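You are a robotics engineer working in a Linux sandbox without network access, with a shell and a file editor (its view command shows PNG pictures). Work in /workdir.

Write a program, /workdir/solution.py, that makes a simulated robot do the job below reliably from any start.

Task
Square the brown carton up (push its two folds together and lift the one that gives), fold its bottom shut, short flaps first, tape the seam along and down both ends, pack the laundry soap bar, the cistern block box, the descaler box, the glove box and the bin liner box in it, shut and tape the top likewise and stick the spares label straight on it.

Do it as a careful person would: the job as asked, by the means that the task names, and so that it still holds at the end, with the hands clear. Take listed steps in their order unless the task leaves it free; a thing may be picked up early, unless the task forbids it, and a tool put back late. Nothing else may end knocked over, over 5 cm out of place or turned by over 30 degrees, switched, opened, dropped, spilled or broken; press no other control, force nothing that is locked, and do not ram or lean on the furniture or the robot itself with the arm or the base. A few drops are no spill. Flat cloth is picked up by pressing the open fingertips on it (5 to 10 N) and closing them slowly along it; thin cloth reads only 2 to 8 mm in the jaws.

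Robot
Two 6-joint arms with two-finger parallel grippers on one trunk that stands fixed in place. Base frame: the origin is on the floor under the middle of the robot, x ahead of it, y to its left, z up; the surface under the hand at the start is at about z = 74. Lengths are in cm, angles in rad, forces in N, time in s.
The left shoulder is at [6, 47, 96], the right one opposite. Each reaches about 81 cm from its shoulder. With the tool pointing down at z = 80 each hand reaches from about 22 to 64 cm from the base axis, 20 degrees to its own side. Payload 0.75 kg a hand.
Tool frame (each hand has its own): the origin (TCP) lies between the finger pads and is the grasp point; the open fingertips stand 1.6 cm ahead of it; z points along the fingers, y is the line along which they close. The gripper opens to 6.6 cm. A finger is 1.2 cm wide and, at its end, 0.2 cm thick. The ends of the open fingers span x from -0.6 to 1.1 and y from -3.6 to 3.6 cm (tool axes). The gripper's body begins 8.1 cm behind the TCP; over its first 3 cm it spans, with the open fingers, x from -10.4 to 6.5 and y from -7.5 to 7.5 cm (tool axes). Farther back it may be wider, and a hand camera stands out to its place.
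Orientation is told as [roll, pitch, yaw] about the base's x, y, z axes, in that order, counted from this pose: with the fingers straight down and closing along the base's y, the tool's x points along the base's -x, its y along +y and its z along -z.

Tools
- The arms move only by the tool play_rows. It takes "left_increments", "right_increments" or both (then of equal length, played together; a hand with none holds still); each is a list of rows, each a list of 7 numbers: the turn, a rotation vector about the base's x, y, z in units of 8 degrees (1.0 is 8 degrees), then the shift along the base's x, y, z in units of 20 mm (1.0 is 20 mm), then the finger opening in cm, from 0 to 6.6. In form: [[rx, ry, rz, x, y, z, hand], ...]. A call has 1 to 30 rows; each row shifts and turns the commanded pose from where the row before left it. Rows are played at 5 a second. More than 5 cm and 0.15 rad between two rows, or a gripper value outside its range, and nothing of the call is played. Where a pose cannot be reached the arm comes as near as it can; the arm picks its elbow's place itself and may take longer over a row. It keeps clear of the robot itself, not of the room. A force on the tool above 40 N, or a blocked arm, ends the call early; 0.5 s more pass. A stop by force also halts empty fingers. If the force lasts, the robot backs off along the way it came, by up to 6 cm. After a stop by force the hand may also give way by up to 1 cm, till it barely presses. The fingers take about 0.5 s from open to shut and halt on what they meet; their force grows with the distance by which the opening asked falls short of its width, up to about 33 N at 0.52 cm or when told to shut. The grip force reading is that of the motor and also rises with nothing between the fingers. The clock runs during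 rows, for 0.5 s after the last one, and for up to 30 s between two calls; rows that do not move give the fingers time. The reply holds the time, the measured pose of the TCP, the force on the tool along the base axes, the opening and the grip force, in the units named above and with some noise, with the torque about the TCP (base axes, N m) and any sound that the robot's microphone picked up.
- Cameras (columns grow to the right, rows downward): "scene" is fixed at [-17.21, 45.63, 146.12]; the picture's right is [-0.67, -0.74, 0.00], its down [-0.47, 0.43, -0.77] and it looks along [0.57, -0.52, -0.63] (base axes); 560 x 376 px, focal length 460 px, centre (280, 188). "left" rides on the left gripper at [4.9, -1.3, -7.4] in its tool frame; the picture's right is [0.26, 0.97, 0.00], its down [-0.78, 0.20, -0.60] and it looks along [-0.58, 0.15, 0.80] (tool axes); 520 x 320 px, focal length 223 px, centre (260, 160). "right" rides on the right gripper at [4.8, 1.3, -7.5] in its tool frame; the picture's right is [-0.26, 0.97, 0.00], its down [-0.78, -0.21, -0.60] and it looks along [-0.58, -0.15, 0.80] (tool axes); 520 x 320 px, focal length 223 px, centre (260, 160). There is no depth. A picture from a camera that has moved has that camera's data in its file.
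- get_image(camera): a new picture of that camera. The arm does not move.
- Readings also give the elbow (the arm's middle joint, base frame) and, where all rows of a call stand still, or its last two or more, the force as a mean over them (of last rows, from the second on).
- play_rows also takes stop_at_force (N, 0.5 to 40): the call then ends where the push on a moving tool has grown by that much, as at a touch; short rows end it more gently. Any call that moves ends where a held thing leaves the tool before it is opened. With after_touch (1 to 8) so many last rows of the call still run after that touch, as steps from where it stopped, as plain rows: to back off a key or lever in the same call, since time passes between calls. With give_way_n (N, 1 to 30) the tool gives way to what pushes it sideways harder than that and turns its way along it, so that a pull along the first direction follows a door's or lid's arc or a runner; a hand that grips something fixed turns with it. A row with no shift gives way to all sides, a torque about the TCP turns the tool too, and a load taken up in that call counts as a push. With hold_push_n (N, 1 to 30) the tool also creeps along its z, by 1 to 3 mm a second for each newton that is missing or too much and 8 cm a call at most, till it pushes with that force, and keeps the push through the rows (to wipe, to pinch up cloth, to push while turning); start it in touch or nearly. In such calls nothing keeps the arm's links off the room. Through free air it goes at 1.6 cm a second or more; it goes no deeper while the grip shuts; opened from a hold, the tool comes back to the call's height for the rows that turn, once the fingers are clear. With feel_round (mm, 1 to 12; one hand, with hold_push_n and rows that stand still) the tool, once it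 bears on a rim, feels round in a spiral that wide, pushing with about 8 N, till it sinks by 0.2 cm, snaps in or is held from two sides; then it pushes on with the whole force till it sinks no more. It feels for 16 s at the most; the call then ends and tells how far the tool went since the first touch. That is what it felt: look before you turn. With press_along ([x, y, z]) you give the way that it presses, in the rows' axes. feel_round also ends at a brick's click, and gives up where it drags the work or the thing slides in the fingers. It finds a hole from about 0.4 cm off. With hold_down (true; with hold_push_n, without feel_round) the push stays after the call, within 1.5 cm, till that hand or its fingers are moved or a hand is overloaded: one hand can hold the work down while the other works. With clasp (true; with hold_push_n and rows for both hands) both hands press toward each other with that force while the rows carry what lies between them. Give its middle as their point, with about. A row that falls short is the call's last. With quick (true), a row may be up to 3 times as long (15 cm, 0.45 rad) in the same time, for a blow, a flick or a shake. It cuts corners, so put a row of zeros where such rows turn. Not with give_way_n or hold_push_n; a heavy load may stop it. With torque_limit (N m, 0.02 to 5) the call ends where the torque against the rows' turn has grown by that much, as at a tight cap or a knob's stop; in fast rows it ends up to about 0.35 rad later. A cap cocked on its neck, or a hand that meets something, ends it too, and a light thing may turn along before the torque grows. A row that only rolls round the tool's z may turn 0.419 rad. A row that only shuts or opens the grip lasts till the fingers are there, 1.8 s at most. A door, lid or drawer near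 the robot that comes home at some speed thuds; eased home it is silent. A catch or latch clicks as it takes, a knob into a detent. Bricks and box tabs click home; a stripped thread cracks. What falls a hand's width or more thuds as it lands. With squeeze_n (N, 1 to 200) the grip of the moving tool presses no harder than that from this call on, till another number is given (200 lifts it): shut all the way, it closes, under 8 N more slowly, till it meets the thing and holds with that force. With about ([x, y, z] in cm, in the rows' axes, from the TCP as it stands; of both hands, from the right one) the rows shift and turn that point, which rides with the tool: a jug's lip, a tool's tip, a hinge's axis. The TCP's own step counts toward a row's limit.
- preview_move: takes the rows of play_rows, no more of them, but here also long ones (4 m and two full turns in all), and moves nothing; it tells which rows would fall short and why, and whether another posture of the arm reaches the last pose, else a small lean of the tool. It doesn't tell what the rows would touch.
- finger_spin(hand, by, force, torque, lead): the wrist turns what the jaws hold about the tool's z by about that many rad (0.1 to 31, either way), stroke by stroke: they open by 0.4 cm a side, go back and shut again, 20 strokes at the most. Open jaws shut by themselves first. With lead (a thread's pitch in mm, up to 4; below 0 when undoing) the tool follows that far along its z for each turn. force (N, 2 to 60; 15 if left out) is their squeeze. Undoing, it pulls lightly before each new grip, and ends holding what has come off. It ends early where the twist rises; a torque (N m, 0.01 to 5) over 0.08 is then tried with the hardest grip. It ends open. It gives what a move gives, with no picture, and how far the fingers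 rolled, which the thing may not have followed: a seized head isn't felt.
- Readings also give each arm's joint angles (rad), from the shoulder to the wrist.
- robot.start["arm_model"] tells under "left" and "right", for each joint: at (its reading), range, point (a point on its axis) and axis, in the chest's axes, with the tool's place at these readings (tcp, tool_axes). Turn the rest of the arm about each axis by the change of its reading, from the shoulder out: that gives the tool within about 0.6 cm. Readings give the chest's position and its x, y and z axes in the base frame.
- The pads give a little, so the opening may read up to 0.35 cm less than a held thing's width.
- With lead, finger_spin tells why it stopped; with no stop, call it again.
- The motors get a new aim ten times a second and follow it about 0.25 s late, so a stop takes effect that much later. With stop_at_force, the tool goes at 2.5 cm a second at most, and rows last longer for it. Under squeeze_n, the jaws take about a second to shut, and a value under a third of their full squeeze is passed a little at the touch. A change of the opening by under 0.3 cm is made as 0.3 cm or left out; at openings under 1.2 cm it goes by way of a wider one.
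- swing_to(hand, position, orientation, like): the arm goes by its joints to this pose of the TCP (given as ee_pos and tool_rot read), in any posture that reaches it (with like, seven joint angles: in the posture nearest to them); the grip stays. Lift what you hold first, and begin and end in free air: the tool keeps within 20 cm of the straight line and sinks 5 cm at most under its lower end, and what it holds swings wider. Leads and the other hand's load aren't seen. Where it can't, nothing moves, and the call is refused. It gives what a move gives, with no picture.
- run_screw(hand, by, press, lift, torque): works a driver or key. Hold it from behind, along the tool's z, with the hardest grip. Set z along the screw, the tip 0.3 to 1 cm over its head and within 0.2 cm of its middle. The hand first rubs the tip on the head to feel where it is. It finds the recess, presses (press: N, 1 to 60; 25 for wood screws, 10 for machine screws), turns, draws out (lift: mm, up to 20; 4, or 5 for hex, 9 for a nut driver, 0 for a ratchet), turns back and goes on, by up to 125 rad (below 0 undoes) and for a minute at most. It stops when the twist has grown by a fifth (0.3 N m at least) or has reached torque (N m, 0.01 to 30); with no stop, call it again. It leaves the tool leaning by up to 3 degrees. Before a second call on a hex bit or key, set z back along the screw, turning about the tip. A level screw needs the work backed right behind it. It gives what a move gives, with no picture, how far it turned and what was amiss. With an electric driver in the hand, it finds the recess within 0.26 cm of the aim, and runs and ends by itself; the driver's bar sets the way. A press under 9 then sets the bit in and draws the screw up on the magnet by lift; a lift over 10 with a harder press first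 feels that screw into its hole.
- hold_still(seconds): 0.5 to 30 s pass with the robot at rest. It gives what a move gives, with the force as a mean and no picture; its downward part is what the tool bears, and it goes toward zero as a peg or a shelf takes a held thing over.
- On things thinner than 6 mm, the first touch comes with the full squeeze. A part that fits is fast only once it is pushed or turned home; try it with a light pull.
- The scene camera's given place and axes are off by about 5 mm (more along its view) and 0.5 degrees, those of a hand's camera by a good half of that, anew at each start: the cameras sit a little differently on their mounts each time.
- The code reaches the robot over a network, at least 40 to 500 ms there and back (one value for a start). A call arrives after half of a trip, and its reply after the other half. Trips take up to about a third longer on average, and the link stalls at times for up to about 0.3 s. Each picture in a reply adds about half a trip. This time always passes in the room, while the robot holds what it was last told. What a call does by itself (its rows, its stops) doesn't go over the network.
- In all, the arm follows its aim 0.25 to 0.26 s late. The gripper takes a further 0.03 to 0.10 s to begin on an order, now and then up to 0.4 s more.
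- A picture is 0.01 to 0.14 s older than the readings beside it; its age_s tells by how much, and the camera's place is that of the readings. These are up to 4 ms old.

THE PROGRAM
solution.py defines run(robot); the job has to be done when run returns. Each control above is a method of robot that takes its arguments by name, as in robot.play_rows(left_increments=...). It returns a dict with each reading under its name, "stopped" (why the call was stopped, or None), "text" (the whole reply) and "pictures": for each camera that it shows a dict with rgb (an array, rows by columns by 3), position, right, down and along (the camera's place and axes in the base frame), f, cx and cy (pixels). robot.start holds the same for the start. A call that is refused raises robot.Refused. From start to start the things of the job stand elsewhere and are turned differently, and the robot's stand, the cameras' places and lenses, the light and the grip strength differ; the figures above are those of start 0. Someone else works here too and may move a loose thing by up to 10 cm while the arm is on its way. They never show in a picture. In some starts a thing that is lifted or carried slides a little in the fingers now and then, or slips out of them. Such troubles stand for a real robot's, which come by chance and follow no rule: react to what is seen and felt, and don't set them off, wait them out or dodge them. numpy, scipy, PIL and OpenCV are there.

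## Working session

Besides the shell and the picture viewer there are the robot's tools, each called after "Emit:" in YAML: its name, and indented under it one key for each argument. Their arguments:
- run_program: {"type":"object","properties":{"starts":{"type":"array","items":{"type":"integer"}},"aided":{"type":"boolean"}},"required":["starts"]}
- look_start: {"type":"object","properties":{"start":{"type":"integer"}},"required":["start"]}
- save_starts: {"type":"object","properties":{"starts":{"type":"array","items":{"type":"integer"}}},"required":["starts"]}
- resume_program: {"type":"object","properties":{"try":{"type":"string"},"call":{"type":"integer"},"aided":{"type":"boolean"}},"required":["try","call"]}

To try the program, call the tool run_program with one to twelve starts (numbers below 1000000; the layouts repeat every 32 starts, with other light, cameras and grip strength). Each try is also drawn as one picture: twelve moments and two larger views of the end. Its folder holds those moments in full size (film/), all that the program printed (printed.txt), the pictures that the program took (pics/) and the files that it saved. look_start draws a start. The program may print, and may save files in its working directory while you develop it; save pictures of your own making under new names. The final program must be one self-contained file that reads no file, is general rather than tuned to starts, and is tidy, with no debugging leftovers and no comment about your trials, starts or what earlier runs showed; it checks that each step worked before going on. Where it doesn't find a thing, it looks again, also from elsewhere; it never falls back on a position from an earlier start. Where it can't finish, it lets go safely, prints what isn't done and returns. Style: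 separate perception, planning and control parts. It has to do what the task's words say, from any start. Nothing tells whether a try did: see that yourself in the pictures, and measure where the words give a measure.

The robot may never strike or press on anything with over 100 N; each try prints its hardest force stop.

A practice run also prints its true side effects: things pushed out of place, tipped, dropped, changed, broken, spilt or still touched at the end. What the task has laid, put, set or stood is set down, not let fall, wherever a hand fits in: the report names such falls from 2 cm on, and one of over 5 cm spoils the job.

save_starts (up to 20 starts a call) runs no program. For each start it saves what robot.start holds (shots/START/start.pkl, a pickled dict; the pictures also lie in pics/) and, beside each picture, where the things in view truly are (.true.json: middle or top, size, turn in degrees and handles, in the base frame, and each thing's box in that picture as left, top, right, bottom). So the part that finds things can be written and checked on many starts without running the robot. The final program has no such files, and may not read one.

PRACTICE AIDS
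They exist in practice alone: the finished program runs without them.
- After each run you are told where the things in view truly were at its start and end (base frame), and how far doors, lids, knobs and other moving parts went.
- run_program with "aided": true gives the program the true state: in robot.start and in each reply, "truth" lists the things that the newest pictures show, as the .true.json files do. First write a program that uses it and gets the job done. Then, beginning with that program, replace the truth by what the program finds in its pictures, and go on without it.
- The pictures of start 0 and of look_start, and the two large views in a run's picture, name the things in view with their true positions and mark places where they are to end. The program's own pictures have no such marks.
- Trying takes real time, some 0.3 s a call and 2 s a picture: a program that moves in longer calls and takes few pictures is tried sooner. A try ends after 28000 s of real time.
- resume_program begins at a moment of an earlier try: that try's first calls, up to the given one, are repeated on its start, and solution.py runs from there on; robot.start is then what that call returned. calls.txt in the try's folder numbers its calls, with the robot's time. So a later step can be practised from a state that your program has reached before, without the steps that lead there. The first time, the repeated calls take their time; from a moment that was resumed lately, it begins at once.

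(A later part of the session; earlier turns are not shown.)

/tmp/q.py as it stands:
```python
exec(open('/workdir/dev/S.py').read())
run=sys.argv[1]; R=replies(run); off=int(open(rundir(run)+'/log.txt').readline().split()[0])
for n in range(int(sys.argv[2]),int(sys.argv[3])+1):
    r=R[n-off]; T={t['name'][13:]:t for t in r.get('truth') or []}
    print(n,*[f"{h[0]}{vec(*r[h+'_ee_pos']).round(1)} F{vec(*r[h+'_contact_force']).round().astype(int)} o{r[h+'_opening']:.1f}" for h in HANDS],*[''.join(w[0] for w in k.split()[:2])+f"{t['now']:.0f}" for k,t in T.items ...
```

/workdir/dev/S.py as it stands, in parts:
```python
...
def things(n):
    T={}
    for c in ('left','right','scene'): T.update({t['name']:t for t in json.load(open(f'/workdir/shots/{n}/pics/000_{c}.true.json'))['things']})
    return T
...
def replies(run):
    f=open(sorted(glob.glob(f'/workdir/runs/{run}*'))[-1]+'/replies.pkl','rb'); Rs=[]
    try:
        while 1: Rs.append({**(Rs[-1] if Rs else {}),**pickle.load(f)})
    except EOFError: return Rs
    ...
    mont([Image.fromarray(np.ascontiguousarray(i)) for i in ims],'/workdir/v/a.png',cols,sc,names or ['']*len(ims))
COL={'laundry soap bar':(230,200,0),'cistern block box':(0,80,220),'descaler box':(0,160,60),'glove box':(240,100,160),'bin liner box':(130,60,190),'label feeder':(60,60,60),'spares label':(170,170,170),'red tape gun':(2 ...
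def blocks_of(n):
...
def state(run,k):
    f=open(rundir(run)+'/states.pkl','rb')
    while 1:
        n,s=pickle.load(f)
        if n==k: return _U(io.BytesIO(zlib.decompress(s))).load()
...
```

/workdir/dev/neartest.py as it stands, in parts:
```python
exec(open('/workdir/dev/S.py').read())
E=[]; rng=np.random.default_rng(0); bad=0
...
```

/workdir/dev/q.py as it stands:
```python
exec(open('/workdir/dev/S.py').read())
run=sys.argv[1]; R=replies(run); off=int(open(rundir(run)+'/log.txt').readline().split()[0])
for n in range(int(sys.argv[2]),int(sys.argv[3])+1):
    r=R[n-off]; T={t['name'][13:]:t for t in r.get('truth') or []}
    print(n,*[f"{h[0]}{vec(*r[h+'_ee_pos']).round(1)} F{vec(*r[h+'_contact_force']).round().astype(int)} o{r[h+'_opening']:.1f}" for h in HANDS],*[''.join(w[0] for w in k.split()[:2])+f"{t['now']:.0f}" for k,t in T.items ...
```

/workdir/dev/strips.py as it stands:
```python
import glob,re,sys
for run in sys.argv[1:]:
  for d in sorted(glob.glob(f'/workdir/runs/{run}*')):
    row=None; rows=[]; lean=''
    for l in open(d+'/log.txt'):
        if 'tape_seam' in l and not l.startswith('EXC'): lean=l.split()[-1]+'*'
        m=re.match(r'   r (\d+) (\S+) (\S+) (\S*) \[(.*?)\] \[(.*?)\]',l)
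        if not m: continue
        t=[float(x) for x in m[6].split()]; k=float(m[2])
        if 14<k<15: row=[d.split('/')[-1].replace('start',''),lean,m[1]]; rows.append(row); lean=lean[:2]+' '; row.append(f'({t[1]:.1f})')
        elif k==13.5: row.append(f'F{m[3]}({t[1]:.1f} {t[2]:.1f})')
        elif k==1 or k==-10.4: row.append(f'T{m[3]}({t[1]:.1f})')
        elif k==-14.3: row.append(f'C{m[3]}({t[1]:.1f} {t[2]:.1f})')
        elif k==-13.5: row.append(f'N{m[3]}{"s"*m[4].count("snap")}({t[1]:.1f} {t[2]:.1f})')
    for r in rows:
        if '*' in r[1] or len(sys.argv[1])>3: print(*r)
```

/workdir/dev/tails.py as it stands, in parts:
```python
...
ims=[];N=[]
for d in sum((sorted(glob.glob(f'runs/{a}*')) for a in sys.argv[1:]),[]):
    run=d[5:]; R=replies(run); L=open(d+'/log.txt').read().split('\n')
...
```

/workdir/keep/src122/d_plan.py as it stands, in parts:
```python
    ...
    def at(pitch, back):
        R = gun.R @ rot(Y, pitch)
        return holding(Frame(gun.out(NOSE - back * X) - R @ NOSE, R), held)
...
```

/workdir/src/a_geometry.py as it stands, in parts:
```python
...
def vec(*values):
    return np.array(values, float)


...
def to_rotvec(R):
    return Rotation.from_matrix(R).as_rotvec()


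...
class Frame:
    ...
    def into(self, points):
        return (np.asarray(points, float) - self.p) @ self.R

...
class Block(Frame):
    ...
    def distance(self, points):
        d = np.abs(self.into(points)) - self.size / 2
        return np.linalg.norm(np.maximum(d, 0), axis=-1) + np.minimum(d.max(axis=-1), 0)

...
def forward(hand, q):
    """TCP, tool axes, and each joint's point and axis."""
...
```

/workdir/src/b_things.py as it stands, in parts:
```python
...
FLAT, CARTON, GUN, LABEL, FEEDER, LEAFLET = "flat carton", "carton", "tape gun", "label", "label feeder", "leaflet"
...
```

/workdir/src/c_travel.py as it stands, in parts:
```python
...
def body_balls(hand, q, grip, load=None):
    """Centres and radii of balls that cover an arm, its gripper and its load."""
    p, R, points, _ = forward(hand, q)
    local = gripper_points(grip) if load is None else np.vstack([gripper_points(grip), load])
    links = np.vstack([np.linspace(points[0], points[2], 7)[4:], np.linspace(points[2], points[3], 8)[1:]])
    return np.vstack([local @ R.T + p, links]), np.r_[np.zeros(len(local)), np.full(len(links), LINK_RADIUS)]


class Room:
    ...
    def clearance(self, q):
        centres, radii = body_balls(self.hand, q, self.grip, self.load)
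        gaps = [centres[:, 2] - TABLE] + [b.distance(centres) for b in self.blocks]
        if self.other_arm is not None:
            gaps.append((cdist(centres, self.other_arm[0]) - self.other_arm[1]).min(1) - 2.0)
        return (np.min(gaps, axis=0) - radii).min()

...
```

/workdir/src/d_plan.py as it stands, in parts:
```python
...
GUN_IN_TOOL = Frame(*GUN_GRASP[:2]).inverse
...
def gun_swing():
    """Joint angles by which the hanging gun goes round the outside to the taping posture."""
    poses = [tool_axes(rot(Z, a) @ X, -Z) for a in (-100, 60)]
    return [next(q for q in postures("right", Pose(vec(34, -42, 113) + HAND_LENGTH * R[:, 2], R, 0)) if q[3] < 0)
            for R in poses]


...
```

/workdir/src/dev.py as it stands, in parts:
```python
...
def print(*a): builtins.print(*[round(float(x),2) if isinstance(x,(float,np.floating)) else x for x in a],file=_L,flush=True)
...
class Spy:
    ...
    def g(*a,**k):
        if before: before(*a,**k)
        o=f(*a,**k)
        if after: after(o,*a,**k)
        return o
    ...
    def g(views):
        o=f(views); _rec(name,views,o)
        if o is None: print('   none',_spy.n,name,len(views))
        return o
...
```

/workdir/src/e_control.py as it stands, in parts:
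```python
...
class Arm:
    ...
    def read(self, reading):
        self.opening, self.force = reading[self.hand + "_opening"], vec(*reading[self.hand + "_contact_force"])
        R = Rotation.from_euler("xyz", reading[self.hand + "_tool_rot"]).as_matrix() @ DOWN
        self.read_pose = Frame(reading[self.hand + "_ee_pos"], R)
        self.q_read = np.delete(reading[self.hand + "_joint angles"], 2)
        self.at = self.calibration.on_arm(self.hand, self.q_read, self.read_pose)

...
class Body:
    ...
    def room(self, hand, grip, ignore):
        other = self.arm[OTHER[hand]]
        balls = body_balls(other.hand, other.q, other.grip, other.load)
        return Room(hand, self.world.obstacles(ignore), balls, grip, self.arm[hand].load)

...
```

View /workdir/v/a.png

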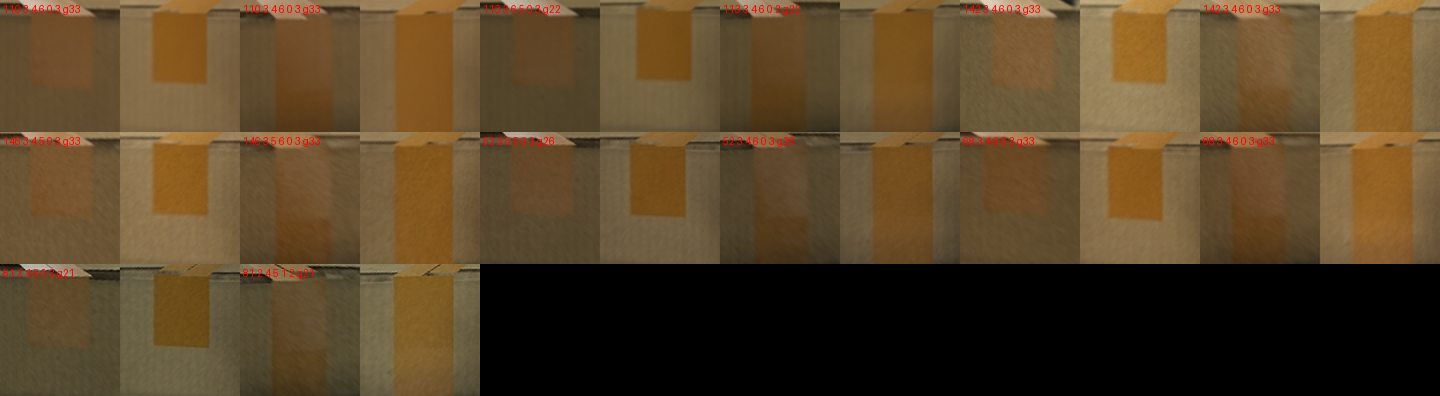

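```bash
cd /workdir && export OMP_NUM_THREADS=1; sed -n '/tape_seam/,$p' runs/171_start114/log.txt | cut -c1-150 | head -40; echo; sed -n '/shut_long/,$p' runs/171_start116/log.txt | cut -c1-150 | head -32; echo;  sed -n '/shut_long/,$p' runs/161_start116/log.txt | cut -c1-150 | head -14; sed -n 235,262p src/e_control.py
```

```text
243 tape_seam
243 take_gun
243 settle_gun
   r 277 14.5 0  [14.1 -0.  -4.6] [13.8  0.3 -5. ] 0.7
   r 278 13.5 2  [13.7 -0.8  0.5] [13.5 -0.6 -0.3] 0.2
   r 282 1 5  [0.8 0.1 1.5] [ 0.2 -0.9  1.5] 0.2
   r 285 -10.4 1  [-10.7  -0.1   1.6] [-11.   -1.4   1.4] 0.2
   r 289 16 -1 snap [16.5 -0.2  5. ] [16.2 -1.5  4.7] 0.6
   r 293 14.5 0  [14.2  0.2 -4.4] [13.8 -0.3 -4.6] 0.4
   r 294 13.5 2  [13.5 -0.9  0.2] [13.5 -0.8 -0.6] 0.2
   h 296 (array([0.9, 0. , 0.4]), -5)
   r 298 1 5  [0.4 0.1 1.6] [-0.2 -0.3  1.5] 0.3
   r 300 -10.4 1  [-11.   -1.    1.6] [-11.2  -1.7   1.4] 0.5
   r 304 16 -1 snap [16.  -0.2  4.6] [15.6 -0.9  4.3] 0.2
   r 308 14.5 0  [14.3  0.1 -4.4] [13.9 -0.6 -4.7] 0.4
   r 309 13.5 0  [13.7 -0.7  0.5] [13.6 -0.9 -0.4] 0.2
   r 311 16 0  [16.2  0.1  4.6] [16.4  0.1  3.7] 0.2
   h 313 (array([1.5, 0. , 0.3]), -1)
   r 315 14.5 0  [14.3 -0.  -4.1] [14.2  1.1 -4.4] 0.2
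   r 316 13.5 2  [13.6 -1.7  0.2] [13.6 -0.2 -0.6] 0.2
   h 318 (array([1.9, 0. , 0.6]), -4)
   r 320 1 4  [0.4 0.2 1.4] [-0.7 -0.5  1.6] 0.5
   r 322 -10.4 5  [-11.    0.8   1.6] [-11.5   0.5   1.5] 0.5
   r 326 -14.3 0  [-14.4  -0.   -0.4] [-14.3  -1.2  -0.9] 0.1
   h 328 (array([1.9, 0. , 0.6]), 0)
   E 334 [-13.8  -0.5  -6.5] L72 cant16 h[-3.4 -1.4 -1.2] sw2 pry19.2 o2.68 F[-6.  2.  2.] 19.5
   r 335 -13.5 2  [-12.1   0.3   0.5] [-14.   -0.6  -5.8] 0.2
   r 339 -18 -1 snap [-16.7  -0.   14.3] [-18.4  -0.9   8.1] 0.1
343 STEP 6
343 lay_gun
EXC Failure('the right arm finds no way to where it has to go') [('run', 2676), ('attempt', 2490), ('g', 2583), ('return_gun', 2371), ('g', 2583), ('l

172 shut_long_flaps
   c 190 3 (33.9 -6.3 0) sh-3 [90 90  3 86] e[ 0.2 -0.  -0.2] y-180.0 fb90 lb90 rb90 lw88
   c 206 3 (34.0 -6.3 1) sh-3 [90 90 90 90] e[ 0.3 -0.2 -0.2] y-180.0 bb90 fb89 lb90 rb90 lw88
206 tape_seam
206 take_gun
206 settle_gun
   r 240 14.5 0  [14.4  0.1 -4.4] [14.2 -0.2 -4.8] 0.4
   r 241 13.5 2  [13.6 -0.9  0.2] [13.8 -0.1 -0.7] 0.2
   r 245 1 4  [0.5 0.1 1.2] [-0.8 -0.9  1.6] 0.6
   r 248 -10.4 2  [-10.7  -0.    1.4] [-10.6  -1.6   1.4] 0.2
   r 252 16 -1 snap [16.2 -0.1  4.6] [15.7 -2.4  4.3] 0.2
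   r 256 14.5 0  [14.1  0.1 -4.6] [13.9 -0.6 -4.9] 0.7
   r 257 13.5 1  [13.4 -0.9 -0.2] [13.6 -0.2 -1.1] 0.6
   r 259 16 0  [16.3  0.   4.1] [16.5  0.5  3.3] 0.4
   r 263 14.5 0  [14.3  0.1 -3.8] [14.3  0.1 -4.1] 0.3
   r 264 13.5 0  [13.4 -1.7  0.2] [13.6 -0.8 -0.6] 0.3
   r 266 16 0  [16.2 -0.   4.7] [16.5  0.4  3.9] 0.2
   h 268 (array([1.4, 0. , 0.1]), -6)
   r 270 14.5 -1 snap [14.3  0.  -4.1] [14.2  0.5 -4.3] 0.1
   r 271 13.5 2  [13.5  0.1  0.3] [13.6  0.8 -0.6] 0.2
   h 273 (array([1.7, 0. , 0.4]), -16)
   r 275 1 4  [0.3 0.2 1.4] [-1.8 -1.2  1.7] 0.5
   r 277 -10.4 -1 snap [-10.8  -0.6   2.1] [-10.8  -0.5   2. ] 0.6
   r 281 16 0  [16.1 -0.1  4.5] [16.1 -0.8  3.9] 0.0
   h 283 (array([1.6, 0. , 0.6]), -16)
Trying again: the tape gun has slid in the fingers.
284 lay_gun
   h 292 (array([1.8, 0. , 0.3]), -10)
   c 306 3 (34.0 -6.3 1) sh-3 [90 90 90 90] e[ 0.3 -0.3 -0.2] y-180.0 bb90 fb90 lb90 rb90 ft3 lw88
306 tape_seam
306 take_gun
306 settle_gun

171 shut_long_flaps
   c 189 3 (36.0 -6.7 -1) sh-2 [90 90  3 86] e[ 0.2  0.  -0.2] y179.0 fb90 lb90 rb90 lw88
   c 205 3 (35.9 -6.9 1) sh-3 [90 90 90 90] e[ 0.2 -0.2 -0.2] y179.0 bb90 fb89 lb90 rb90 lw88
205 tape_seam 78
205 take_gun
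205 settle_gun
   r 239 14.5 0  [14.3  0.1 -4.6] [14.1  0.3 -5. ] 0.6
   r 240 13.5 2  [13.7 -0.9  0.2] [13.9  0.4 -0.7] 0.3
   r 244 1 4  [0.4 0.2 1.3] [-0.8 -0.2  1.6] 0.6
   r 247 -10.4 5  [-10.9   0.1   1.5] [-11.1  -0.2   1.5] 0.4
   r 251 -14.3 0  [-14.3   0.2  -0.2] [-14.3  -1.3  -0.6] 0.2
   r 254 -13.5 2  [-13.2   0.4  -3.2] [-14.6   0.6  -6.1] 0.3
   r 257 -18 -1 snap [-17.5  -0.1  10.4] [-18.8   0.2   7.7] 0.0
261 STEP 6
        room = self.room(hand, grip, ignore)
        for _ in range(3):
            near = arm.q if like is None else like
            goals = sorted(entries(hand, path), key=lambda q: np.abs(q - near).sum() + 3 * (q[4] * near[4] < 0))
            route = next(filter(None, (room.route(arm.q, goal) for goal in goals if room.clearance(goal) > 0)), None)
            if route is None:
                raise Failure(f"the {hand} arm finds no way to where it has to go")
            if self.drive(hand, route[1:], grip) and np.linalg.norm(arm.give) < 3:
                arm.learn_offset()
                if np.abs(arm.q_read - arm.q).max() < 0.5:
                    return
            if self.reply["stopped"]:
                break
            arm.restart()
        raise Setback(f"the {hand} arm is held up on its way")

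    def rest(self, hand):
        self.travel(hand, [Pose(vec(30, 0, 104) + 46 * SIDE[hand], DOWN, OPEN)])

    def can_reach(self, hand, pose):
        return any(self.room(hand, pose.grip, ()).clearance(q) > 2 for q in postures(hand, pose))


class Eyes:
    """Takes the cameras to where they see a thing, and keeps the world up to date."""

    FINDERS = {FLAT: find_flat, GUN: find_gun, LABEL: find_label, **{name: partial(find_item, name) for name in ITEMS}}
    SHIFTS = (0 * X, 4 * X + 2 * Z, 5 * Z - 3 * X)
```

```bash
cd /workdir && export OMP_NUM_THREADS=1; for r in 138 145 148 151 161 166 168 171; do python3 dev/strips.py ${r}_; done | sed 's/tape_seam/xx/' > /tmp/strips.txt; grep -c '\*' /tmp/strips.txt; grep -v " N[1-9]" /tmp/strips.txt | grep -v 171_116; python3 - <<'E'
import re,numpy as np
A=[]
for l in open('/tmp/strips.txt'):
    m=re.findall(r'T(-?\d)\((\S+)\)',l); n=int(l.split()[2])
    if len(m)==2: A.append((n<480,int(m[1][0]),float(m[0][1]),float(m[1][1])))
A=np.array(A)
for b in (1,0):
    G=A[(A[:,0]==b)&(A[:,1]>=4)]; print(b,len(G),np.percentile(G[:,2],(0,2,10,50,90,98,100)),np.percentile(G[:,3],(0,2,10,50,90,98,100)),np.percentile(G[:,3]-G[:,2],(0,2,10,50,90,98,100)))
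E
python3 dev/q.py 171_start116 241 248; python3 dev/q.py 161_start116 240 247;  python3 dev/q.py 171_start114 281 285
```

```text
177
138_46 78* 234 (0.8) F3(-0.3 -0.3) T4(-0.6) T2(0.0)
138_46 78  246 (1.0) F3(0.3 -0.7) T4(-0.7) T2(-0.6)
138_52 66* 648 (0.2) F2(0.7 -0.4) T3(0.7) T6(1.0) C0(1.9 0.2) N0ss(-0.2 -7.3)
138_52 66  666 (1.8) F0(1.6 -0.3)
138_52 66  671 (0.7) F2(0.6 -0.2) T-1(5.1)
138_52 66* 722 (0.3) F2(0.9 -0.5) T-1(1.8)
138_52 66  729 (-0.3) F2(1.1 -0.4) T3(2.1) T-1(3.0)
138_52 66  740 (0.2) F2(1.4 -0.6) T2(3.9)
138_52 66* 791 (0.4) F2(0.6 -0.4) T-1(2.2)
138_52 66  798 (-0.3) F2(0.9 -0.4) T4(1.7) T-1(2.5)
138_52 66  809 (-0.4) F2(0.8 -0.6) T4(2.0) T-1(2.4)
138_52 66  820 (-0.3) F2(1.3 -0.6) T3(3.6) T-1(3.9)
138_52 66  831 (-0.4) F2(2.6 -0.6) T-1(4.3)
138_52 66* 882 (0.0) F2(0.8 -0.5) T-1(2.1)
138_56 66* 582 (-1.0) F2(0.6 -0.3) T-1(1.3)
138_57 78* 309 (-0.9) F3(0.1 -0.8) T-1(1.2)
138_60 66* 604 (0.3) F2(1.0 -0.4) T-1(1.1)
138_60 66  611 (-0.1) F1(1.0 -0.7)
138_60 66  616 (0.2) F1(0.9 -0.4)
138_60 66* 664 (0.3) F1(1.1 -0.5)
138_60 66  669 (0.4) F0(0.4 -0.5)
138_60 66  674 (0.7) F0(2.9 -0.5)
138_60 66* 722 (0.0) F2(1.0 -0.5) T-1(1.1)
138_60 66  729 (0.2) F2(0.9 -0.6) T4(0.9) T6(1.0) C0(0.8 0.4) N0ss(0.2 -6.2)
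138_60 66  747 (1.5) F0(1.8 -0.4)
138_60 66  752 (0.6) F0(0.8 -0.5)
138_60 66* 800 (0.3) F2(1.1 -0.5) T-1(1.8)
138_60 66  807 (0.2) F1(1.4 -0.5)
138_60 66  812 (0.5) F2(0.9 -0.3) T-1(4.4)
145_66 66* 674 (0.5) F3(0.5 0.9) T3(0.3) T3(0.9)
145_66 66  692 (-0.7) F3(-1.3 1.3) T2(-0.9)
145_66 66  704 (-0.7) F3(-0.9 1.0) T3(-0.6) T2(-0.1)
145_66 66  719 (-0.1) F3(-0.6 1.2) T3(-0.2) T1(2.0)
145_66 66  734 (-0.4) F3(-0.3 1.1) T3(0.8) T-1(1.8)
145_66 66  749 (0.6) F3(0.7 1.3) T-1(3.1)
145_66 66* 806 (0.1) F3(0.4 1.0) T4(-0.1) T3(0.0)
145_68 66* 657 (0.5) F3(0.9 0.6) T3(0.8) T4(1.1) C0(0.6 -0.3) N0s(0.5 -3.6)
145_68 66  681 (3.5)
145_73 66* 682 (0.1) F2(0.1 1.2) T3(-0.7) T2(-0.6)
145_75 78* 221 (-0.2) F3(-0.3 1.5) T-1(-0.0)
145_75 78  234 (-0.5) F3(-0.8 1.5) T2(-0.5)
145_75 78  245 (-0.4) F4(-0.3 0.6) T-1(-2.5)
148_81 66* 676 (0.0) F2(0.0 -0.1) T4(0.3) T6(0.5) C0(0.4 -1.0) N0ss(-0.2 -5.4)
148_81 66  699 (0.8) F-1(0.4 -1.1)
148_81 66  706 (0.8) F1(-0.8 -0.4)
151_101 66* 617 (-0.2) F2(0.2 -0.2) T4(-0.4) T6(0.0) C0(-0.3 -0.8) N0ss(-0.7 -4.9)
151_101 66  640 (0.6) F3(0.5 -0.6) T4(0.9) T6(1.1) C0(0.6 -0.6) N0(1.7 -5.2)
151_101 66  662 (3.0) F0(2.7 -0.6)
151_101 66  669 (0.3) F2(-1.4 -0.3) T4(0.5) T6(1.0) C0(0.7 -0.4) N0(0.9 -5.2)
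151_101 66* 737 (-0.2) F2(-0.2 -0.2) T4(0.1) T6(0.4) C0(0.3 -0.7) N0ss(0.0 -5.2)
151_101 66  759 (0.9) F2(1.1 -0.8) T5(0.1) T5(-0.1) C0(-0.7 -1.0) N0s(1.4 -5.3)
151_101 66  781 (3.2) F0(3.4 -1.1)
151_101 66  788 (0.4) F2(-1.0 -0.1) T4(0.7) T6(0.9) C0(1.0 -0.3) N0(1.3 -5.6)
151_101 66* 888 (0.2) F2(0.4 0.1) T-1(1.9)
151_101 66  899 (0.9) F3(0.8 -0.1) T4(0.0) T6(0.9) C0(0.5 -0.4) N0(2.3 -5.2)
151_101 66  921 (2.5) F0(2.4 -0.6)
151_101 66  928 (-0.2) F1(-1.5 -0.2)
151_101 66  935 (1.3) F0(1.2 -0.6)
171_114 xx* 277 (0.3) F2(-0.6 -0.3) T5(-0.9) T1(-1.4)
171_114 ta  293 (-0.3) F2(-0.8 -0.6) T5(-0.3) T1(-1.7)
171_114 ta  308 (-0.6) F0(-0.9 -0.4)
1 84 [-0.7   -0.7   -0.5    0.     0.87   1.268  1.6  ] [-0.8   -0.434 -0.3    0.2    0.9    1.6    1.7  ] [-0.7   -0.634 -0.3    0.2    0.5    0.868  1.6  ]
0 87 [-1.1   -0.684 -0.3    0.2    0.74   1.228  1.4  ] [-0.7   -0.428 -0.14   0.4    1.1    1.528  1.8  ] [-0.6  -0.5  -0.1   0.3   0.54  0.7   0.9 ]
241 l[28.6 -8.5 97.3] F[ 1 -1 11] o6.3 r[ 49.1  -6.7 111.2] F[ 9  4 -5] o2.2 rb90 bb90 fb89 ft2 [50.9, -7.0, 107.1]
242 l[28.6 -8.5 97.3] F[ 1 -1 11] o6.3 r[ 49.1  -6.7 111.2] F[ 9  4 -5] o2.2 rb90 bb90 fb89 ft2 [50.9, -7.0, 107.1]
243 l[28.6 -8.5 97.3] F[ 1 -1 11] o6.3 r[ 49.1  -6.7 111.2] F[ 9  4 -5] o2.2 rb90 bb90 fb89 lw88 ft2 [50.9, -7.0, 107.1]
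244 l[28.6 -8.5 97.2] F[-1  0 11] o6.3 r[ 47.4  -7.2 113.2] F[1 2 6] o2.2 rb90 bb90 fb89 lw88 ft2 [48.7, -7.4, 108.8]
245 l[28.6 -8.5 97.2] F[-1 -1 12] o6.3 r[ 40.9  -7.2 111.8] F[10  5  3] o2.3 rb90 bb90 fb89 lw88 ft2 [41.3, -7.5, 107.2]
246 l[28.5  0.2 94.5] F[ 0 -2 14] o0.0 r[ 40.8  -7.2 111.8] F[10  5  3] o2.3 fb89 rb90 bb90 ft2 lw88 [41.2, -7.5, 107.2]
247 l[28.5  0.2 94.5] F[ 1 -1 14] o0.0 r[ 32.2  -7.5 113. ] F[7 3 5] o2.3 fb90 rb90 bb90 ft2 lw88 [33.7, -7.8, 108.9]
248 l[28.5  0.2 94.5] F[ 0 -2 14] o0.0 r[ 23.7  -7.8 113. ] F[6 5 5] o2.2 fb90 rb90 bb90 ft2 lw88 [25.8, -8.1, 109.4]
240 l[30.6 -8.9 97.3] F[ 0 -3 10] o6.3 r[ 51.1  -7.2 111.4] F[10  5 -5] o2.2 rb90 bb90 fb89 [53.0, -7.3, 107.1]
241 l[30.6 -8.9 97.3] F[ 0 -3 10] o6.3 r[ 51.1  -7.2 111.4] F[10  5 -5] o2.2 rb90 bb90 fb89 [53.0, -7.3, 107.1]
242 l[30.6 -8.9 97.3] F[ 0 -3 10] o6.3 r[ 51.1  -7.2 111.4] F[10  5 -5] o2.2 rb90 bb90 fb89 [53.0, -7.3, 107.1]
243 l[30.6 -8.9 97.3] F[ 1 -1 10] o6.3 r[ 49.2  -7.4 113.2] F[8 3 7] o2.2 rb90 bb90 fb90 [50.5, -7.5, 108.7]
244 l[30.6 -8.9 97.3] F[0 0 9] o6.3 r[ 42.9  -7.3 112. ] F[10  5  4] o2.2 rb90 bb90 fb90 [43.2, -7.5, 107.3]
245 l[30.5 -0.3 94.5] F[ 1  0 12] o0.0 r[ 42.8  -7.3 112. ] F[10  4  2] o2.2 fb90 rb90 bb90 [52.8, 24.6, 77.7]
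246 l[30.5 -0.3 94.5] F[ 1 -1 12] o0.0 r[ 34.1  -7.6 113.2] F[8 5 6] o2.2 fb90 rb90 bb90 [52.8, 24.6, 77.7]
247 l[30.5 -0.3 94.5] F[ 0  0 12] o0.0 r[ 25.4  -7.7 113.2] F[5 3 5] o2.2 fb90 rb90 bb90 [52.8, 24.6, 77.7]
281 l[ 33.8 -10.   97. ] F[-2  1 10] o6.3 r[ 51.7 -11.  113.6] F[7 3 3] o2.2 rb90 bb90 fb89 lb90 lw89 ft3 [52.4, -10.9, 108.8]
282 l[ 33.8 -10.   97. ] F[-1  1 10] o6.3 r[ 45.4 -10.5 112.6] F[9 3 4] o2.2 rb90 bb90 fb89 lb90 lw89 ft3 [45.3, -10.5, 107.6]
283 l[34.1 -0.9 94.3] F[-1  3 12] o0.0 r[ 45.3 -10.4 112.6] F[9 3 3] o2.2 fb89 rb90 bb90 lb90 ft4 lw89 [45.2, -10.3, 107.6]
284 l[34.1 -0.9 94.3] F[-1  2 10] o0.0 r[ 36.7  -9.6 113.7] F[8 4 4] o2.2 fb89 rb90 bb90 lb90 ft3 lw89 [37.8, -9.7, 109.1]
285 l[34.1 -0.9 94.3] F[-2  2 11] o0.0 r[ 28.   -8.8 113.6] F[6 6 3] o2.2 fb89 rb90 bb90 lb90 ft3 lw89 [29.4, -9.0, 109.4]
```

```bash
cd /workdir && export OMP_NUM_THREADS=1; grep -n "^def state" -A12 dev/S.py; grep -n "^def why" -A14 dev/S.py; cat > dev/sw.py <<'E'
exec(open('/workdir/dev/S.py').read())
rows=[]
for d in sum((sorted(glob.glob(f'runs/{a}*')) for a in sys.argv[1:]),[]):
    run=d[5:]; L=open(d+'/log.txt').read().split('\n'); off=int(L[0].split()[0]); ts=[int(l.split()[0]) for l in L if 'tape_seam' in l and l[0]!='E']
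    if not ts: continue
    R=replies(run); J=state(run,ts[0]); J=J[0] if isinstance(J,tuple) else J; a=J.arm['right']; row=None
    for l in L:
        if not l.startswith('   r'): continue
        _,n,k,o=l.split()[:4]; r=R[int(n)-off]; a.read(r); g=next((t for t in r['truth'] if t['name']=='red tape gun'),None)
        if g is None: continue
        h,c=a.at.into(g['handles'][0]),a.at.into(g['centre']); e=c-h; sw=15-np.degrees(np.arctan2(e[2],e[0]))
        w=vec(*g['centre'])-g['handles'][0]
        if k=='14.5': row=[run.replace('start',''),n,f"g{r['right_grip_force']:.0f}",f"hz{h[2]:.1f}"]; rows.append(row)
        if k in('14.5','13.5','1','-10.4'): row.append(f"{o}({sw:.1f} w{np.degrees(np.arctan2(w[1],-w[2])):.1f} o{a.opening:.2f})")
for r in rows:
    if float(r[2][1:])<24: print(*r)
E
python3 dev/sw.py 161_ 166_ 168_ 171_ | cut -c1-150
```

```text
115:def state(run,k):
116-    f=open(rundir(run)+'/states.pkl','rb')
117-    while 1:
118-        n,s=pickle.load(f)
119-        if n==k: return _U(io.BytesIO(zlib.decompress(s))).load()
120-def ev(v,c):
121-    e=np.dstack([np.uint8(127+127*v.evidence(c))]*3); return e if v.name=='scene' else e[::-1,::-1]
122-def tape_map(V,T,s=8):
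123-    """unrolled strip: near wall | top | far wall, from the best view of each"""
124-    f,b=T['brown carton'],T['brown carton back wall']; rim=upright(*(vec(*f['centre'])+b['centre'])/2+5.5*Z,wrap(f['yaw'],180)); ims=[]
125-    for o,u,n,L in (((-12.35,6,-10),Z,-X,10),((-12.5,6,0),X,Z,25),((12.35,6,0),-Z,X,10)):
126-        c=rim.out(vec(*o)+u*L/2-6*Y); v=max(V,key=lambda v:unit(v.p-c)@(rim.R@n)); ims+=[rectify(v,rim.out(o),rim.R@u,-rim.R[:,1],L,12,s),np.zeros((12*s,2,3),np.uint8)]
127-    return np.hstack(ims)
91:def why(w,x): return f'[f{x.freedom:.2f} h{x.headroom:.1f} '+' '.join(f'{k[:7]}{x.gap(B):.1f}' for k,B in [('plat',[PLATFORM])]+[(k,w.bulk(k)) for k in w.things if k not in x.ignore] if x.gap(B)<1.3)+']'
92-def hh(hand,path,other,opose):
93-    """least gap between two arms"""
94-    qo=max(postures(other,opose),key=lambda q:q[4]); c,r=body_balls(other,qo,opose.grip); g=[]
95-    for q0 in entries(hand,path):
96-        g.append(round(min((cdist(a,c)-r-b[:,None]).min() for a,b in (body_balls(hand,q,p.grip) for q,p in zip(track(hand,path,q0),path))),1))
97-    return g
98-import io,zlib
99-class _U(pickle.Unpickler):
100-    def persistent_load(s,n): return globals().get(n)
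101-def rundir(run): return sorted(glob.glob(f'/workdir/runs/{run}*'))[-1]
102-def fits(run,kind=None,ns=None):
103-    """(n,kind,data,T)"""
104-    from PIL import Image
105-    d=rundir(run); P=sorted([x for x in glob.glob(d+'/pics/*.png') if '/000_' not in x],key=lambda x:int(os.path.basename(x).split('_')[0])); f=open(d+'/fits.pkl','rb'); g=[l for l in open(d+'/calls.txt')][-(len(replies(run))-1):]; P=P[-sum('get_image' in l for l in g):]
161_113 269 g22 hz-2.0 0(-0.3 w-0.6 o2.20) 3(-3.6 w2.5 o2.20) 4(-1.8 w1.8 o2.20) 5(-0.6 w2.6 o2.20)
161_113 645 g22 hz-1.9 0(-0.4 w-0.6 o2.20) 2(-4.3 w3.2 o2.20) 4(-4.6 w4.2 o2.20) 6(-2.0 w3.2 o2.20)
161_114 254 g20 hz-1.4 0(0.5 w-1.9 o2.20) 2(-1.9 w0.6 o2.20) 5(-1.2 w1.2 o2.20) 6(-0.3 w0.6 o2.20)
161_114 619 g20 hz-1.5 0(-0.9 w0.0 o2.20) 2(-3.7 w2.5 o2.20) 6(-3.4 w3.0 o2.21) 5(-1.6 w1.9 o2.20)
161_116 239 g22 hz-1.6 0(0.2 w-1.3 o2.20) 2(-3.5 w2.5 o2.20) 4(-2.0 w1.8 o2.25) 5(-0.9 w3.2 o2.20)
161_116 629 g22 hz-1.9 0(-1.3 w0.6 o2.20) 2(-6.7 w5.7 o2.20) 4(-6.5 w6.1 o2.23) 5(-3.4 w5.2 o2.20)
161_118 238 g23 hz-1.3 0(0.5 w-1.3 o2.19) 3(-2.3 w1.3 o2.19) 5(-1.2 w1.2 o2.20) 5(0.4 w1.9 o2.19)
161_118 602 g23 hz-1.3 0(0.1 w-1.3 o2.19) 3(-2.9 w1.9 o2.19) 4(-1.5 w1.2 o2.19) 6(-0.5 w1.3 o2.19)
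166_128 218 g21 hz-2.3 0(-7.0 w6.3 o2.20) 3(-7.7 w7.0 o2.20) 4(-6.6 w6.7 o2.23) 5(-4.1 w7.1 o2.20)
166_128 666 g21 hz-2.1 0(-5.7 w5.1 o2.20) 2(-8.4 w7.6 o2.20) 4(-7.0 w6.7 o2.20) 5(-6.5 w7.8 o2.20)
166_132 278 g21 hz-2.1 0(-1.5 w0.6 o2.18) 3(-4.8 w3.8 o2.18) 4(-3.0 w2.4 o2.26) 5(-1.5 w3.2 o2.18)
166_132 668 g21 hz-2.0 0(-0.9 w0.0 o2.18) 2(-5.1 w4.4 o2.18) 4(-4.7 w4.2 o2.18) 6(-3.2 w3.9 o2.18)
168_139 225 g22 hz-1.8 0(-0.4 w-0.6 o2.18) 3(-5.5 w4.4 o2.18) 4(-5.2 w4.8 o2.24) 5(-2.2 w5.8 o2.18)
168_141 278 g20 hz-1.8 0(-0.5 w-0.6 o2.18) 2(-2.2 w1.3 o2.18) 4(-0.9 w0.6 o2.18) 6(-0.6 w1.3 o2.18)
168_141 654 g21 hz-1.2 0(0.5 w-1.3 o2.18) 3(-2.0 w0.6 o2.18) 5(-1.4 w1.2 o2.18) 6(-0.1 w1.3 o2.18)
168_147 265 g21 hz-2.0 0(-0.4 w-0.6 o2.18) 2(-3.9 w3.2 o2.18) 5(-2.9 w3.0 o2.18) 5(-1.4 w4.5 o2.18)
168_147 688 g20 hz-2.0 0(-0.3 w-0.6 o2.18) 2(-4.8 w3.8 o2.18) 4(-4.6 w4.2 o2.18) 6(-3.8 w5.2 o2.18)
171_113 280 g22 hz-2.0 0(-0.3 w-0.6 o2.20) 3(-3.4 w2.5 o2.20) 6(-1.8 w1.8 o2.20) 5(-0.8 w3.2 o2.20)
171_113 664 g22 hz-2.0 0(0.1 w-1.3 o2.20) 3(-4.2 w3.2 o2.20) 4(-4.6 w4.2 o2.20) 6(-1.1 w1.9 o2.20)
171_114 277 g20 hz-1.8 0(-4.4 w2.5 o2.20) 2(-4.1 w2.5 o2.20) 5(-2.8 w2.4 o2.20) 1(-0.5 w0.0 o2.20)
171_114 293 g20 hz-1.4 0(-0.4 w-1.2 o2.20) 2(-2.4 w0.6 o2.20) 5(-1.8 w1.8 o2.20) 1(0.2 w-0.6 o2.20)
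171_114 308 g20 hz-1.3 0(0.2 w-1.9 o2.20) 0(-1.5 w0.0 o2.18)
171_114 315 g20 hz-1.4 0(-1.9 w0.0 o2.18) 2(-3.1 w1.3 o2.18) 4(-1.0 w1.2 o2.20) 5(-0.9 w0.6 o2.18)
171_116 240 g21 hz-1.8 0(-0.8 w0.0 o2.20) 2(-4.8 w3.8 o2.20) 4(-3.1 w2.4 o2.27) 2(0.2 w1.9 o2.20)
171_116 256 g21 hz-1.7 0(0.2 w-1.3 o2.20) 1(-5.1 w3.8 o2.20)
171_116 263 g21 hz-2.1 0(-5.0 w4.4 o2.20) 0(-8.0 w7.0 o2.20)
171_116 270 g21 hz-2.2 -1(-7.7 w7.0 o2.20) 2(-9.0 w8.3 o2.17) 4(-10.7 w10.4 o2.33) -1(-14.2 w17.6 o2.17)
171_116 331 g21 hz-1.6 0(0.2 w-1.3 o2.20) 1(-4.1 w3.1 o2.20)
171_116 338 g21 hz-2.0 0(-4.2 w3.8 o2.20) 2(-6.6 w5.7 o2.20) 2(-1.6 w1.2 o2.30)
171_116 349 g21 hz-2.0 0(-5.0 w4.4 o2.20) 1(-8.0 w6.9 o2.17)
171_116 356 g21 hz-2.2 -1(-7.9 w7.6 o2.17) 1(-9.1 w8.2 o2.17)
171_116 363 g21 hz-2.2 -1(-9.3 w8.8 o2.17) 3(-11.8 w10.8 o2.17) 4(-16.7 w15.9 o2.23) -1(-26.8 w28.0 o2.17)
171_116 424 g21 hz-1.7 0(0.6 w-1.9 o2.20) 2(-3.9 w3.1 o2.20) 4(-0.8 w0.6 o2.20) 2(-0.3 w1.9 o2.20)
171_116 439 g20 hz-1.8 0(-0.8 w0.0 o2.20) 2(-5.6 w4.4 o2.20) 4(-1.2 w0.6 o2.30) 0(-0.0 w1.9 o2.20)
171_116 454 g21 hz-1.8 0(-0.2 w-0.6 o2.20) 1(-5.7 w4.4 o2.20)
171_116 461 g21 hz-2.0 0(-5.4 w5.1 o2.20) 2(-7.8 w7.0 o2.17) -1(-3.5 w3.1 o2.40)
171_116 472 g22 hz-2.0 0(-6.2 w5.6 o2.17) 0(-9.3 w8.3 o2.17)
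171_116 479 g21 hz-2.1 0(-9.1 w8.8 o2.17) 2(-10.3 w9.6 o2.17) 4(-11.2 w10.4 o2.20) 2(-12.8 w13.1 o2.20)
171_81 286 g21 hz-1.8 0(-2.7 w1.9 o2.20) 2(-5.3 w4.4 o2.20) 4(-3.2 w3.0 o2.24) 5(-2.1 w5.1 o2.20)
171_81 683 g21 hz-2.2 0(-4.5 w3.1 o2.20) 2(-6.5 w5.7 o2.20) 4(-7.1 w6.7 o2.20) 5(-7.0 w7.8 o2.20)
```

```bash
cd /workdir && export OMP_NUM_THREADS=1; grep -n "^def gun_swing" -A12 src/d_plan.py; cat > /tmp/a.py <<'E'
exec(open('/workdir/dev/S.py').read())
for run,n in (('171_start114',343),('171_start116',493)):
    J=state(run,n)[0]; a=J.arm['right']; B=J.body; room=B.room('right',0,[GUN]); o,t=gun_swing()
    print(run,J.gun_held.p-GUN_IN_TOOL.p,np.degrees(to_rotvec(J.gun_held.R@GUN_IN_TOOL.R.T)),a.q,t,J.arm['left'].at.p,J.world.things[CARTON].rim.p)
    for q in (a.q,t,o):
        c,r=body_balls('right',q,0,a.load); print(forward('right',q)[0],room.clearance(q).round(1),[(b.distance(c)-r).min().round(1) for b in room.blocks],(cdist(c,room.other_arm[0])-room.other_arm[1]-r[:,None]).min()-2)
E
python3 /tmp/a.py; sed -n '/^239\|! 239/,$p' runs/171_start101/log.txt | cut -c1-200; grep -n "^def toppling_paths" -A48 src/d_plan.py src/d_site.py | cut -d- -f3- | head -60;  grep -n "^def plan_toppling" -A14 src/d_*.py | cut -d- -f3-
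```

```text
357:def gun_swing():
358-    """Joint angles by which the hanging gun goes round the outside to the taping posture."""
359-    poses = [tool_axes(rot(Z, a) @ X, -Z) for a in (-100, 60)]
360-    return [next(q for q in postures("right", Pose(vec(34, -42, 113) + HAND_LENGTH * R[:, 2], R, 0)) if q[3] < 0)
361-            for R in poses]
362-
363-
364-Roll = namedtuple("Roll", "along height lean push_along push_up cant aside twist", defaults=(0,) * 5)
365-
366-
367-def roller_pose(held, *key):
368-    """Carton frame: the gun with its roller at a place by the seam, its handle leaning toward the robot."""
369-    k = Roll(*key)
171_start114 [1.88 0.   0.64] [0.   0.25 0.  ] [ 2.   -0.24  2.38  1.04 -0.82 -2.47] [ 0.18 -0.14  2.18 -1.21 -0.96  0.99] [ 29.91  45.99 104.04] [37.95 -8.24 93.  ]
[  1.28  -5.9  109.36] 11.9 [np.float64(11.9), np.float64(19.1), np.float64(51.6), np.float64(53.8), np.float64(53.0), np.float64(62.1), np.float64(43.2), np.float64(54.9), np.float64(47.6), np.float64(58.3), np.float64(13.1)] 40.17384575231959
[ 44.   -24.68 113.  ] -0.4 [np.float64(11.9), np.float64(25.1), np.float64(45.9), np.float64(24.4), np.float64(48.8), np.float64(61.6), np.float64(45.2), np.float64(57.0), np.float64(35.8), np.float64(36.4), np.float64(-0.4)] 55.828502763534786
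[ 30.53 -61.7  113.  ] 10.1 [np.float64(10.1), np.float64(15.2), np.float64(74.5), np.float64(44.6), np.float64(77.3), np.float64(89.6), np.float64(72.2), np.float64(84.4), np.float64(14.6), np.float64(23.8), np.float64(27.5)] 74.01900396800745
171_start116 [2.66 0.   1.29] [  0.   -20.24   0.  ] [ 0.48  0.28  1.27 -1.89 -0.98  1.52] [ 0.18 -0.14  2.18 -1.21 -0.96  0.99] [28.39  0.01 94.14] [33.86 -6.16 93.  ]
[ 47.89  -7.48 118.66] 3.9 [np.float64(9.6), np.float64(26.6), np.float64(22.6), np.float64(20.2), np.float64(22.8), np.float64(29.8), np.float64(41.3), np.float64(45.1), np.float64(43.2), np.float64(33.0), np.float64(3.9)] 12.251649407489968
[ 44.   -24.68 113.  ] -0.3 [np.float64(11.9), np.float64(28.6), np.float64(30.9), np.float64(20.8), np.float64(31.1), np.float64(35.7), np.float64(49.3), np.float64(54.8), np.float64(35.7), np.float64(21.5), np.float64(-0.3)] 17.93262679544897
[ 30.53 -61.7  113.  ] 11.2 [np.float64(11.2), np.float64(15.3), np.float64(64.0), np.float64(42.9), np.float64(63.8), np.float64(65.0), np.float64(76.9), np.float64(85.9), np.float64(16.5), np.float64(37.2), np.float64(29.0)] 38.725736038089856
  ! 239 ['heard: thud', 'stopped in row 18 (right hand): the held thing left the tool; the commanded pose is now the measured one']
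Trying again: a move ended early (stopped in row 18 (right hand): the held thing left the tool; the commanded pose is now the measured one).
   c 251 3 (33.5 -6.4 -3) sh-3 [90 90 90 90] e[-0.7  0.  -0.2] y176.0 bb90 fb89 lb90 rb90 lw89
251 tape_seam
251 take_gun
251 settle_gun
   f 257 tape gu (67.4 8.9 77) e(0.8 -2.0 -152)
   f 258 tape gu (65.9 14.0 -101) e(-0.6 3.1 30)
   none 259 tape gun 1
   f 281 tape gu (65.1 11.0 47) e(-1.4 0.1 178)
   f 282 tape gu (65.4 14.6 -108) e(-1.1 3.6 23)
   f 283 tape gu (65.4 14.6 -108) e(-1.1 3.6 23)
283 topple_gun
EXC Failure('the right arm finds no way to where it has to go') [('run', 2676), ('attempt', 2490), ('g', 2583), ('shut_and_tape', 2242), ('attempt', 2490), ('g', 2583), ('tape_seam', 2395), ('g', 2583
src/d_plan.py:328:def toppling_paths(gun, home, spin, side, tilt, turn):
    """Paths that lift the gun by the roll that it stands on and tip it over at its home, and how it then lies."""
    R = rot(gun.R[:, 2], tilt) @ rot(Z, gun.yaw + turn) @ DOWN
    grasp = Pose(gun.out((*HUB[:2], -0.2)) - 4.4 * R[:, 2], R, 0.0)
    held, stood = Frame(*grasp[:2]).inverse.frame(gun), Frame(gun.p, rot(Z, home.yaw + spin - gun.yaw) @ gun.R)
    stood = Frame(stood.p + (home.out((2, 2, 0)) - toppled(stood, 90 * side).out((2, 2, 0))) * (1, 1, 0), stood.R)
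    over = sweep(lambda angle: holding(toppled(stood, angle), held), [(0,), (48 * side,)])
    return descent(grasp, 6)[::-1], descent(over[0], 6) + over[1:], toppled(stood, 90 * side)


def gun_turned(gun, angle):
    R = rot(Z, angle) @ gun.R
    return Frame(gun.out(HUB) - R @ HUB, R)


def gun_turn(gun):
    """By how much the lying gun is to be turned about its roll for the wrist to take it in the right posture."""
    def fits(angle):
        path = gun_raising(gun_turned(gun, angle), GUN_IN_TOOL)[::3]
        return any(q[5] > 0 for q in entries("right", path)) and ease("right", path) > 0.04
    least = next(filter(fits, sorted(range(-180, 180, 2), key=abs)), 0)
    return least + 5 * np.sign(least)


def gun_turning(gun, angle):
    grasp = Pose(vec(-3, 0, 0.5), DOWN, 0.0)
    return sweep(lambda a: gun_turned(gun, a).pose(grasp), [(0,), (angle,)], 0.5, 0.05)


def gun_swing():
    """Joint angles by which the hanging gun goes round the outside to the taping posture."""
    poses = [tool_axes(rot(Z, a) @ X, -Z) for a in (-100, 60)]
    return [next(q for q in postures("right", Pose(vec(34, -42, 113) + HAND_LENGTH * R[:, 2], R, 0)) if q[3] < 0)
            for R in poses]


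Roll = namedtuple("Roll", "along height lean push_along push_up cant aside twist", defaults=(0,) * 5)


def roller_pose(held, *key):
    """Carton frame: the gun with its roller at a place by the seam, its handle leaning toward the robot."""
    k = Roll(*key)
    R = rot(Z, k.twist) @ rot(Y, 90 - k.lean) @ rot(X, 90)
    gun = Frame(vec(k.along, k.aside, k.height) - R @ ROLLER, R)
    return holding(gun, slid(held, 0, roll=k.cant), vec(k.push_along, 0, k.push_up))


def taping_keys(rim, aside):
    """By stages: up the far end wall, along the seam toward the robot, and down the near end wall.
src/d_site.py:96:def plan_toppling(world, home, gun):
    def way(option):
        up, down, _ = toppling_paths(gun, home, *option)
        return Way([("right", path[::2]) for path in (advance(up[0]._replace(grip=OPEN)) + up, down)], ignore=[GUN])
    return easiest(world, product((0, 180), (-1, 1), (0, 20, -20, 40, -40), (0, 180)), way)[0]


def plan_grip(world, name, item, grips):
    return easiest(world, grips, lambda grip: Way([(ITEMS[name].hand, item_reach(item, *grip))], ignore=[name, FLAT]))


def packing_grips(name):
    return [(SLOTS[name].ahead, SLOTS[name].tilt, turn) for turn in (0, 180)]
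```

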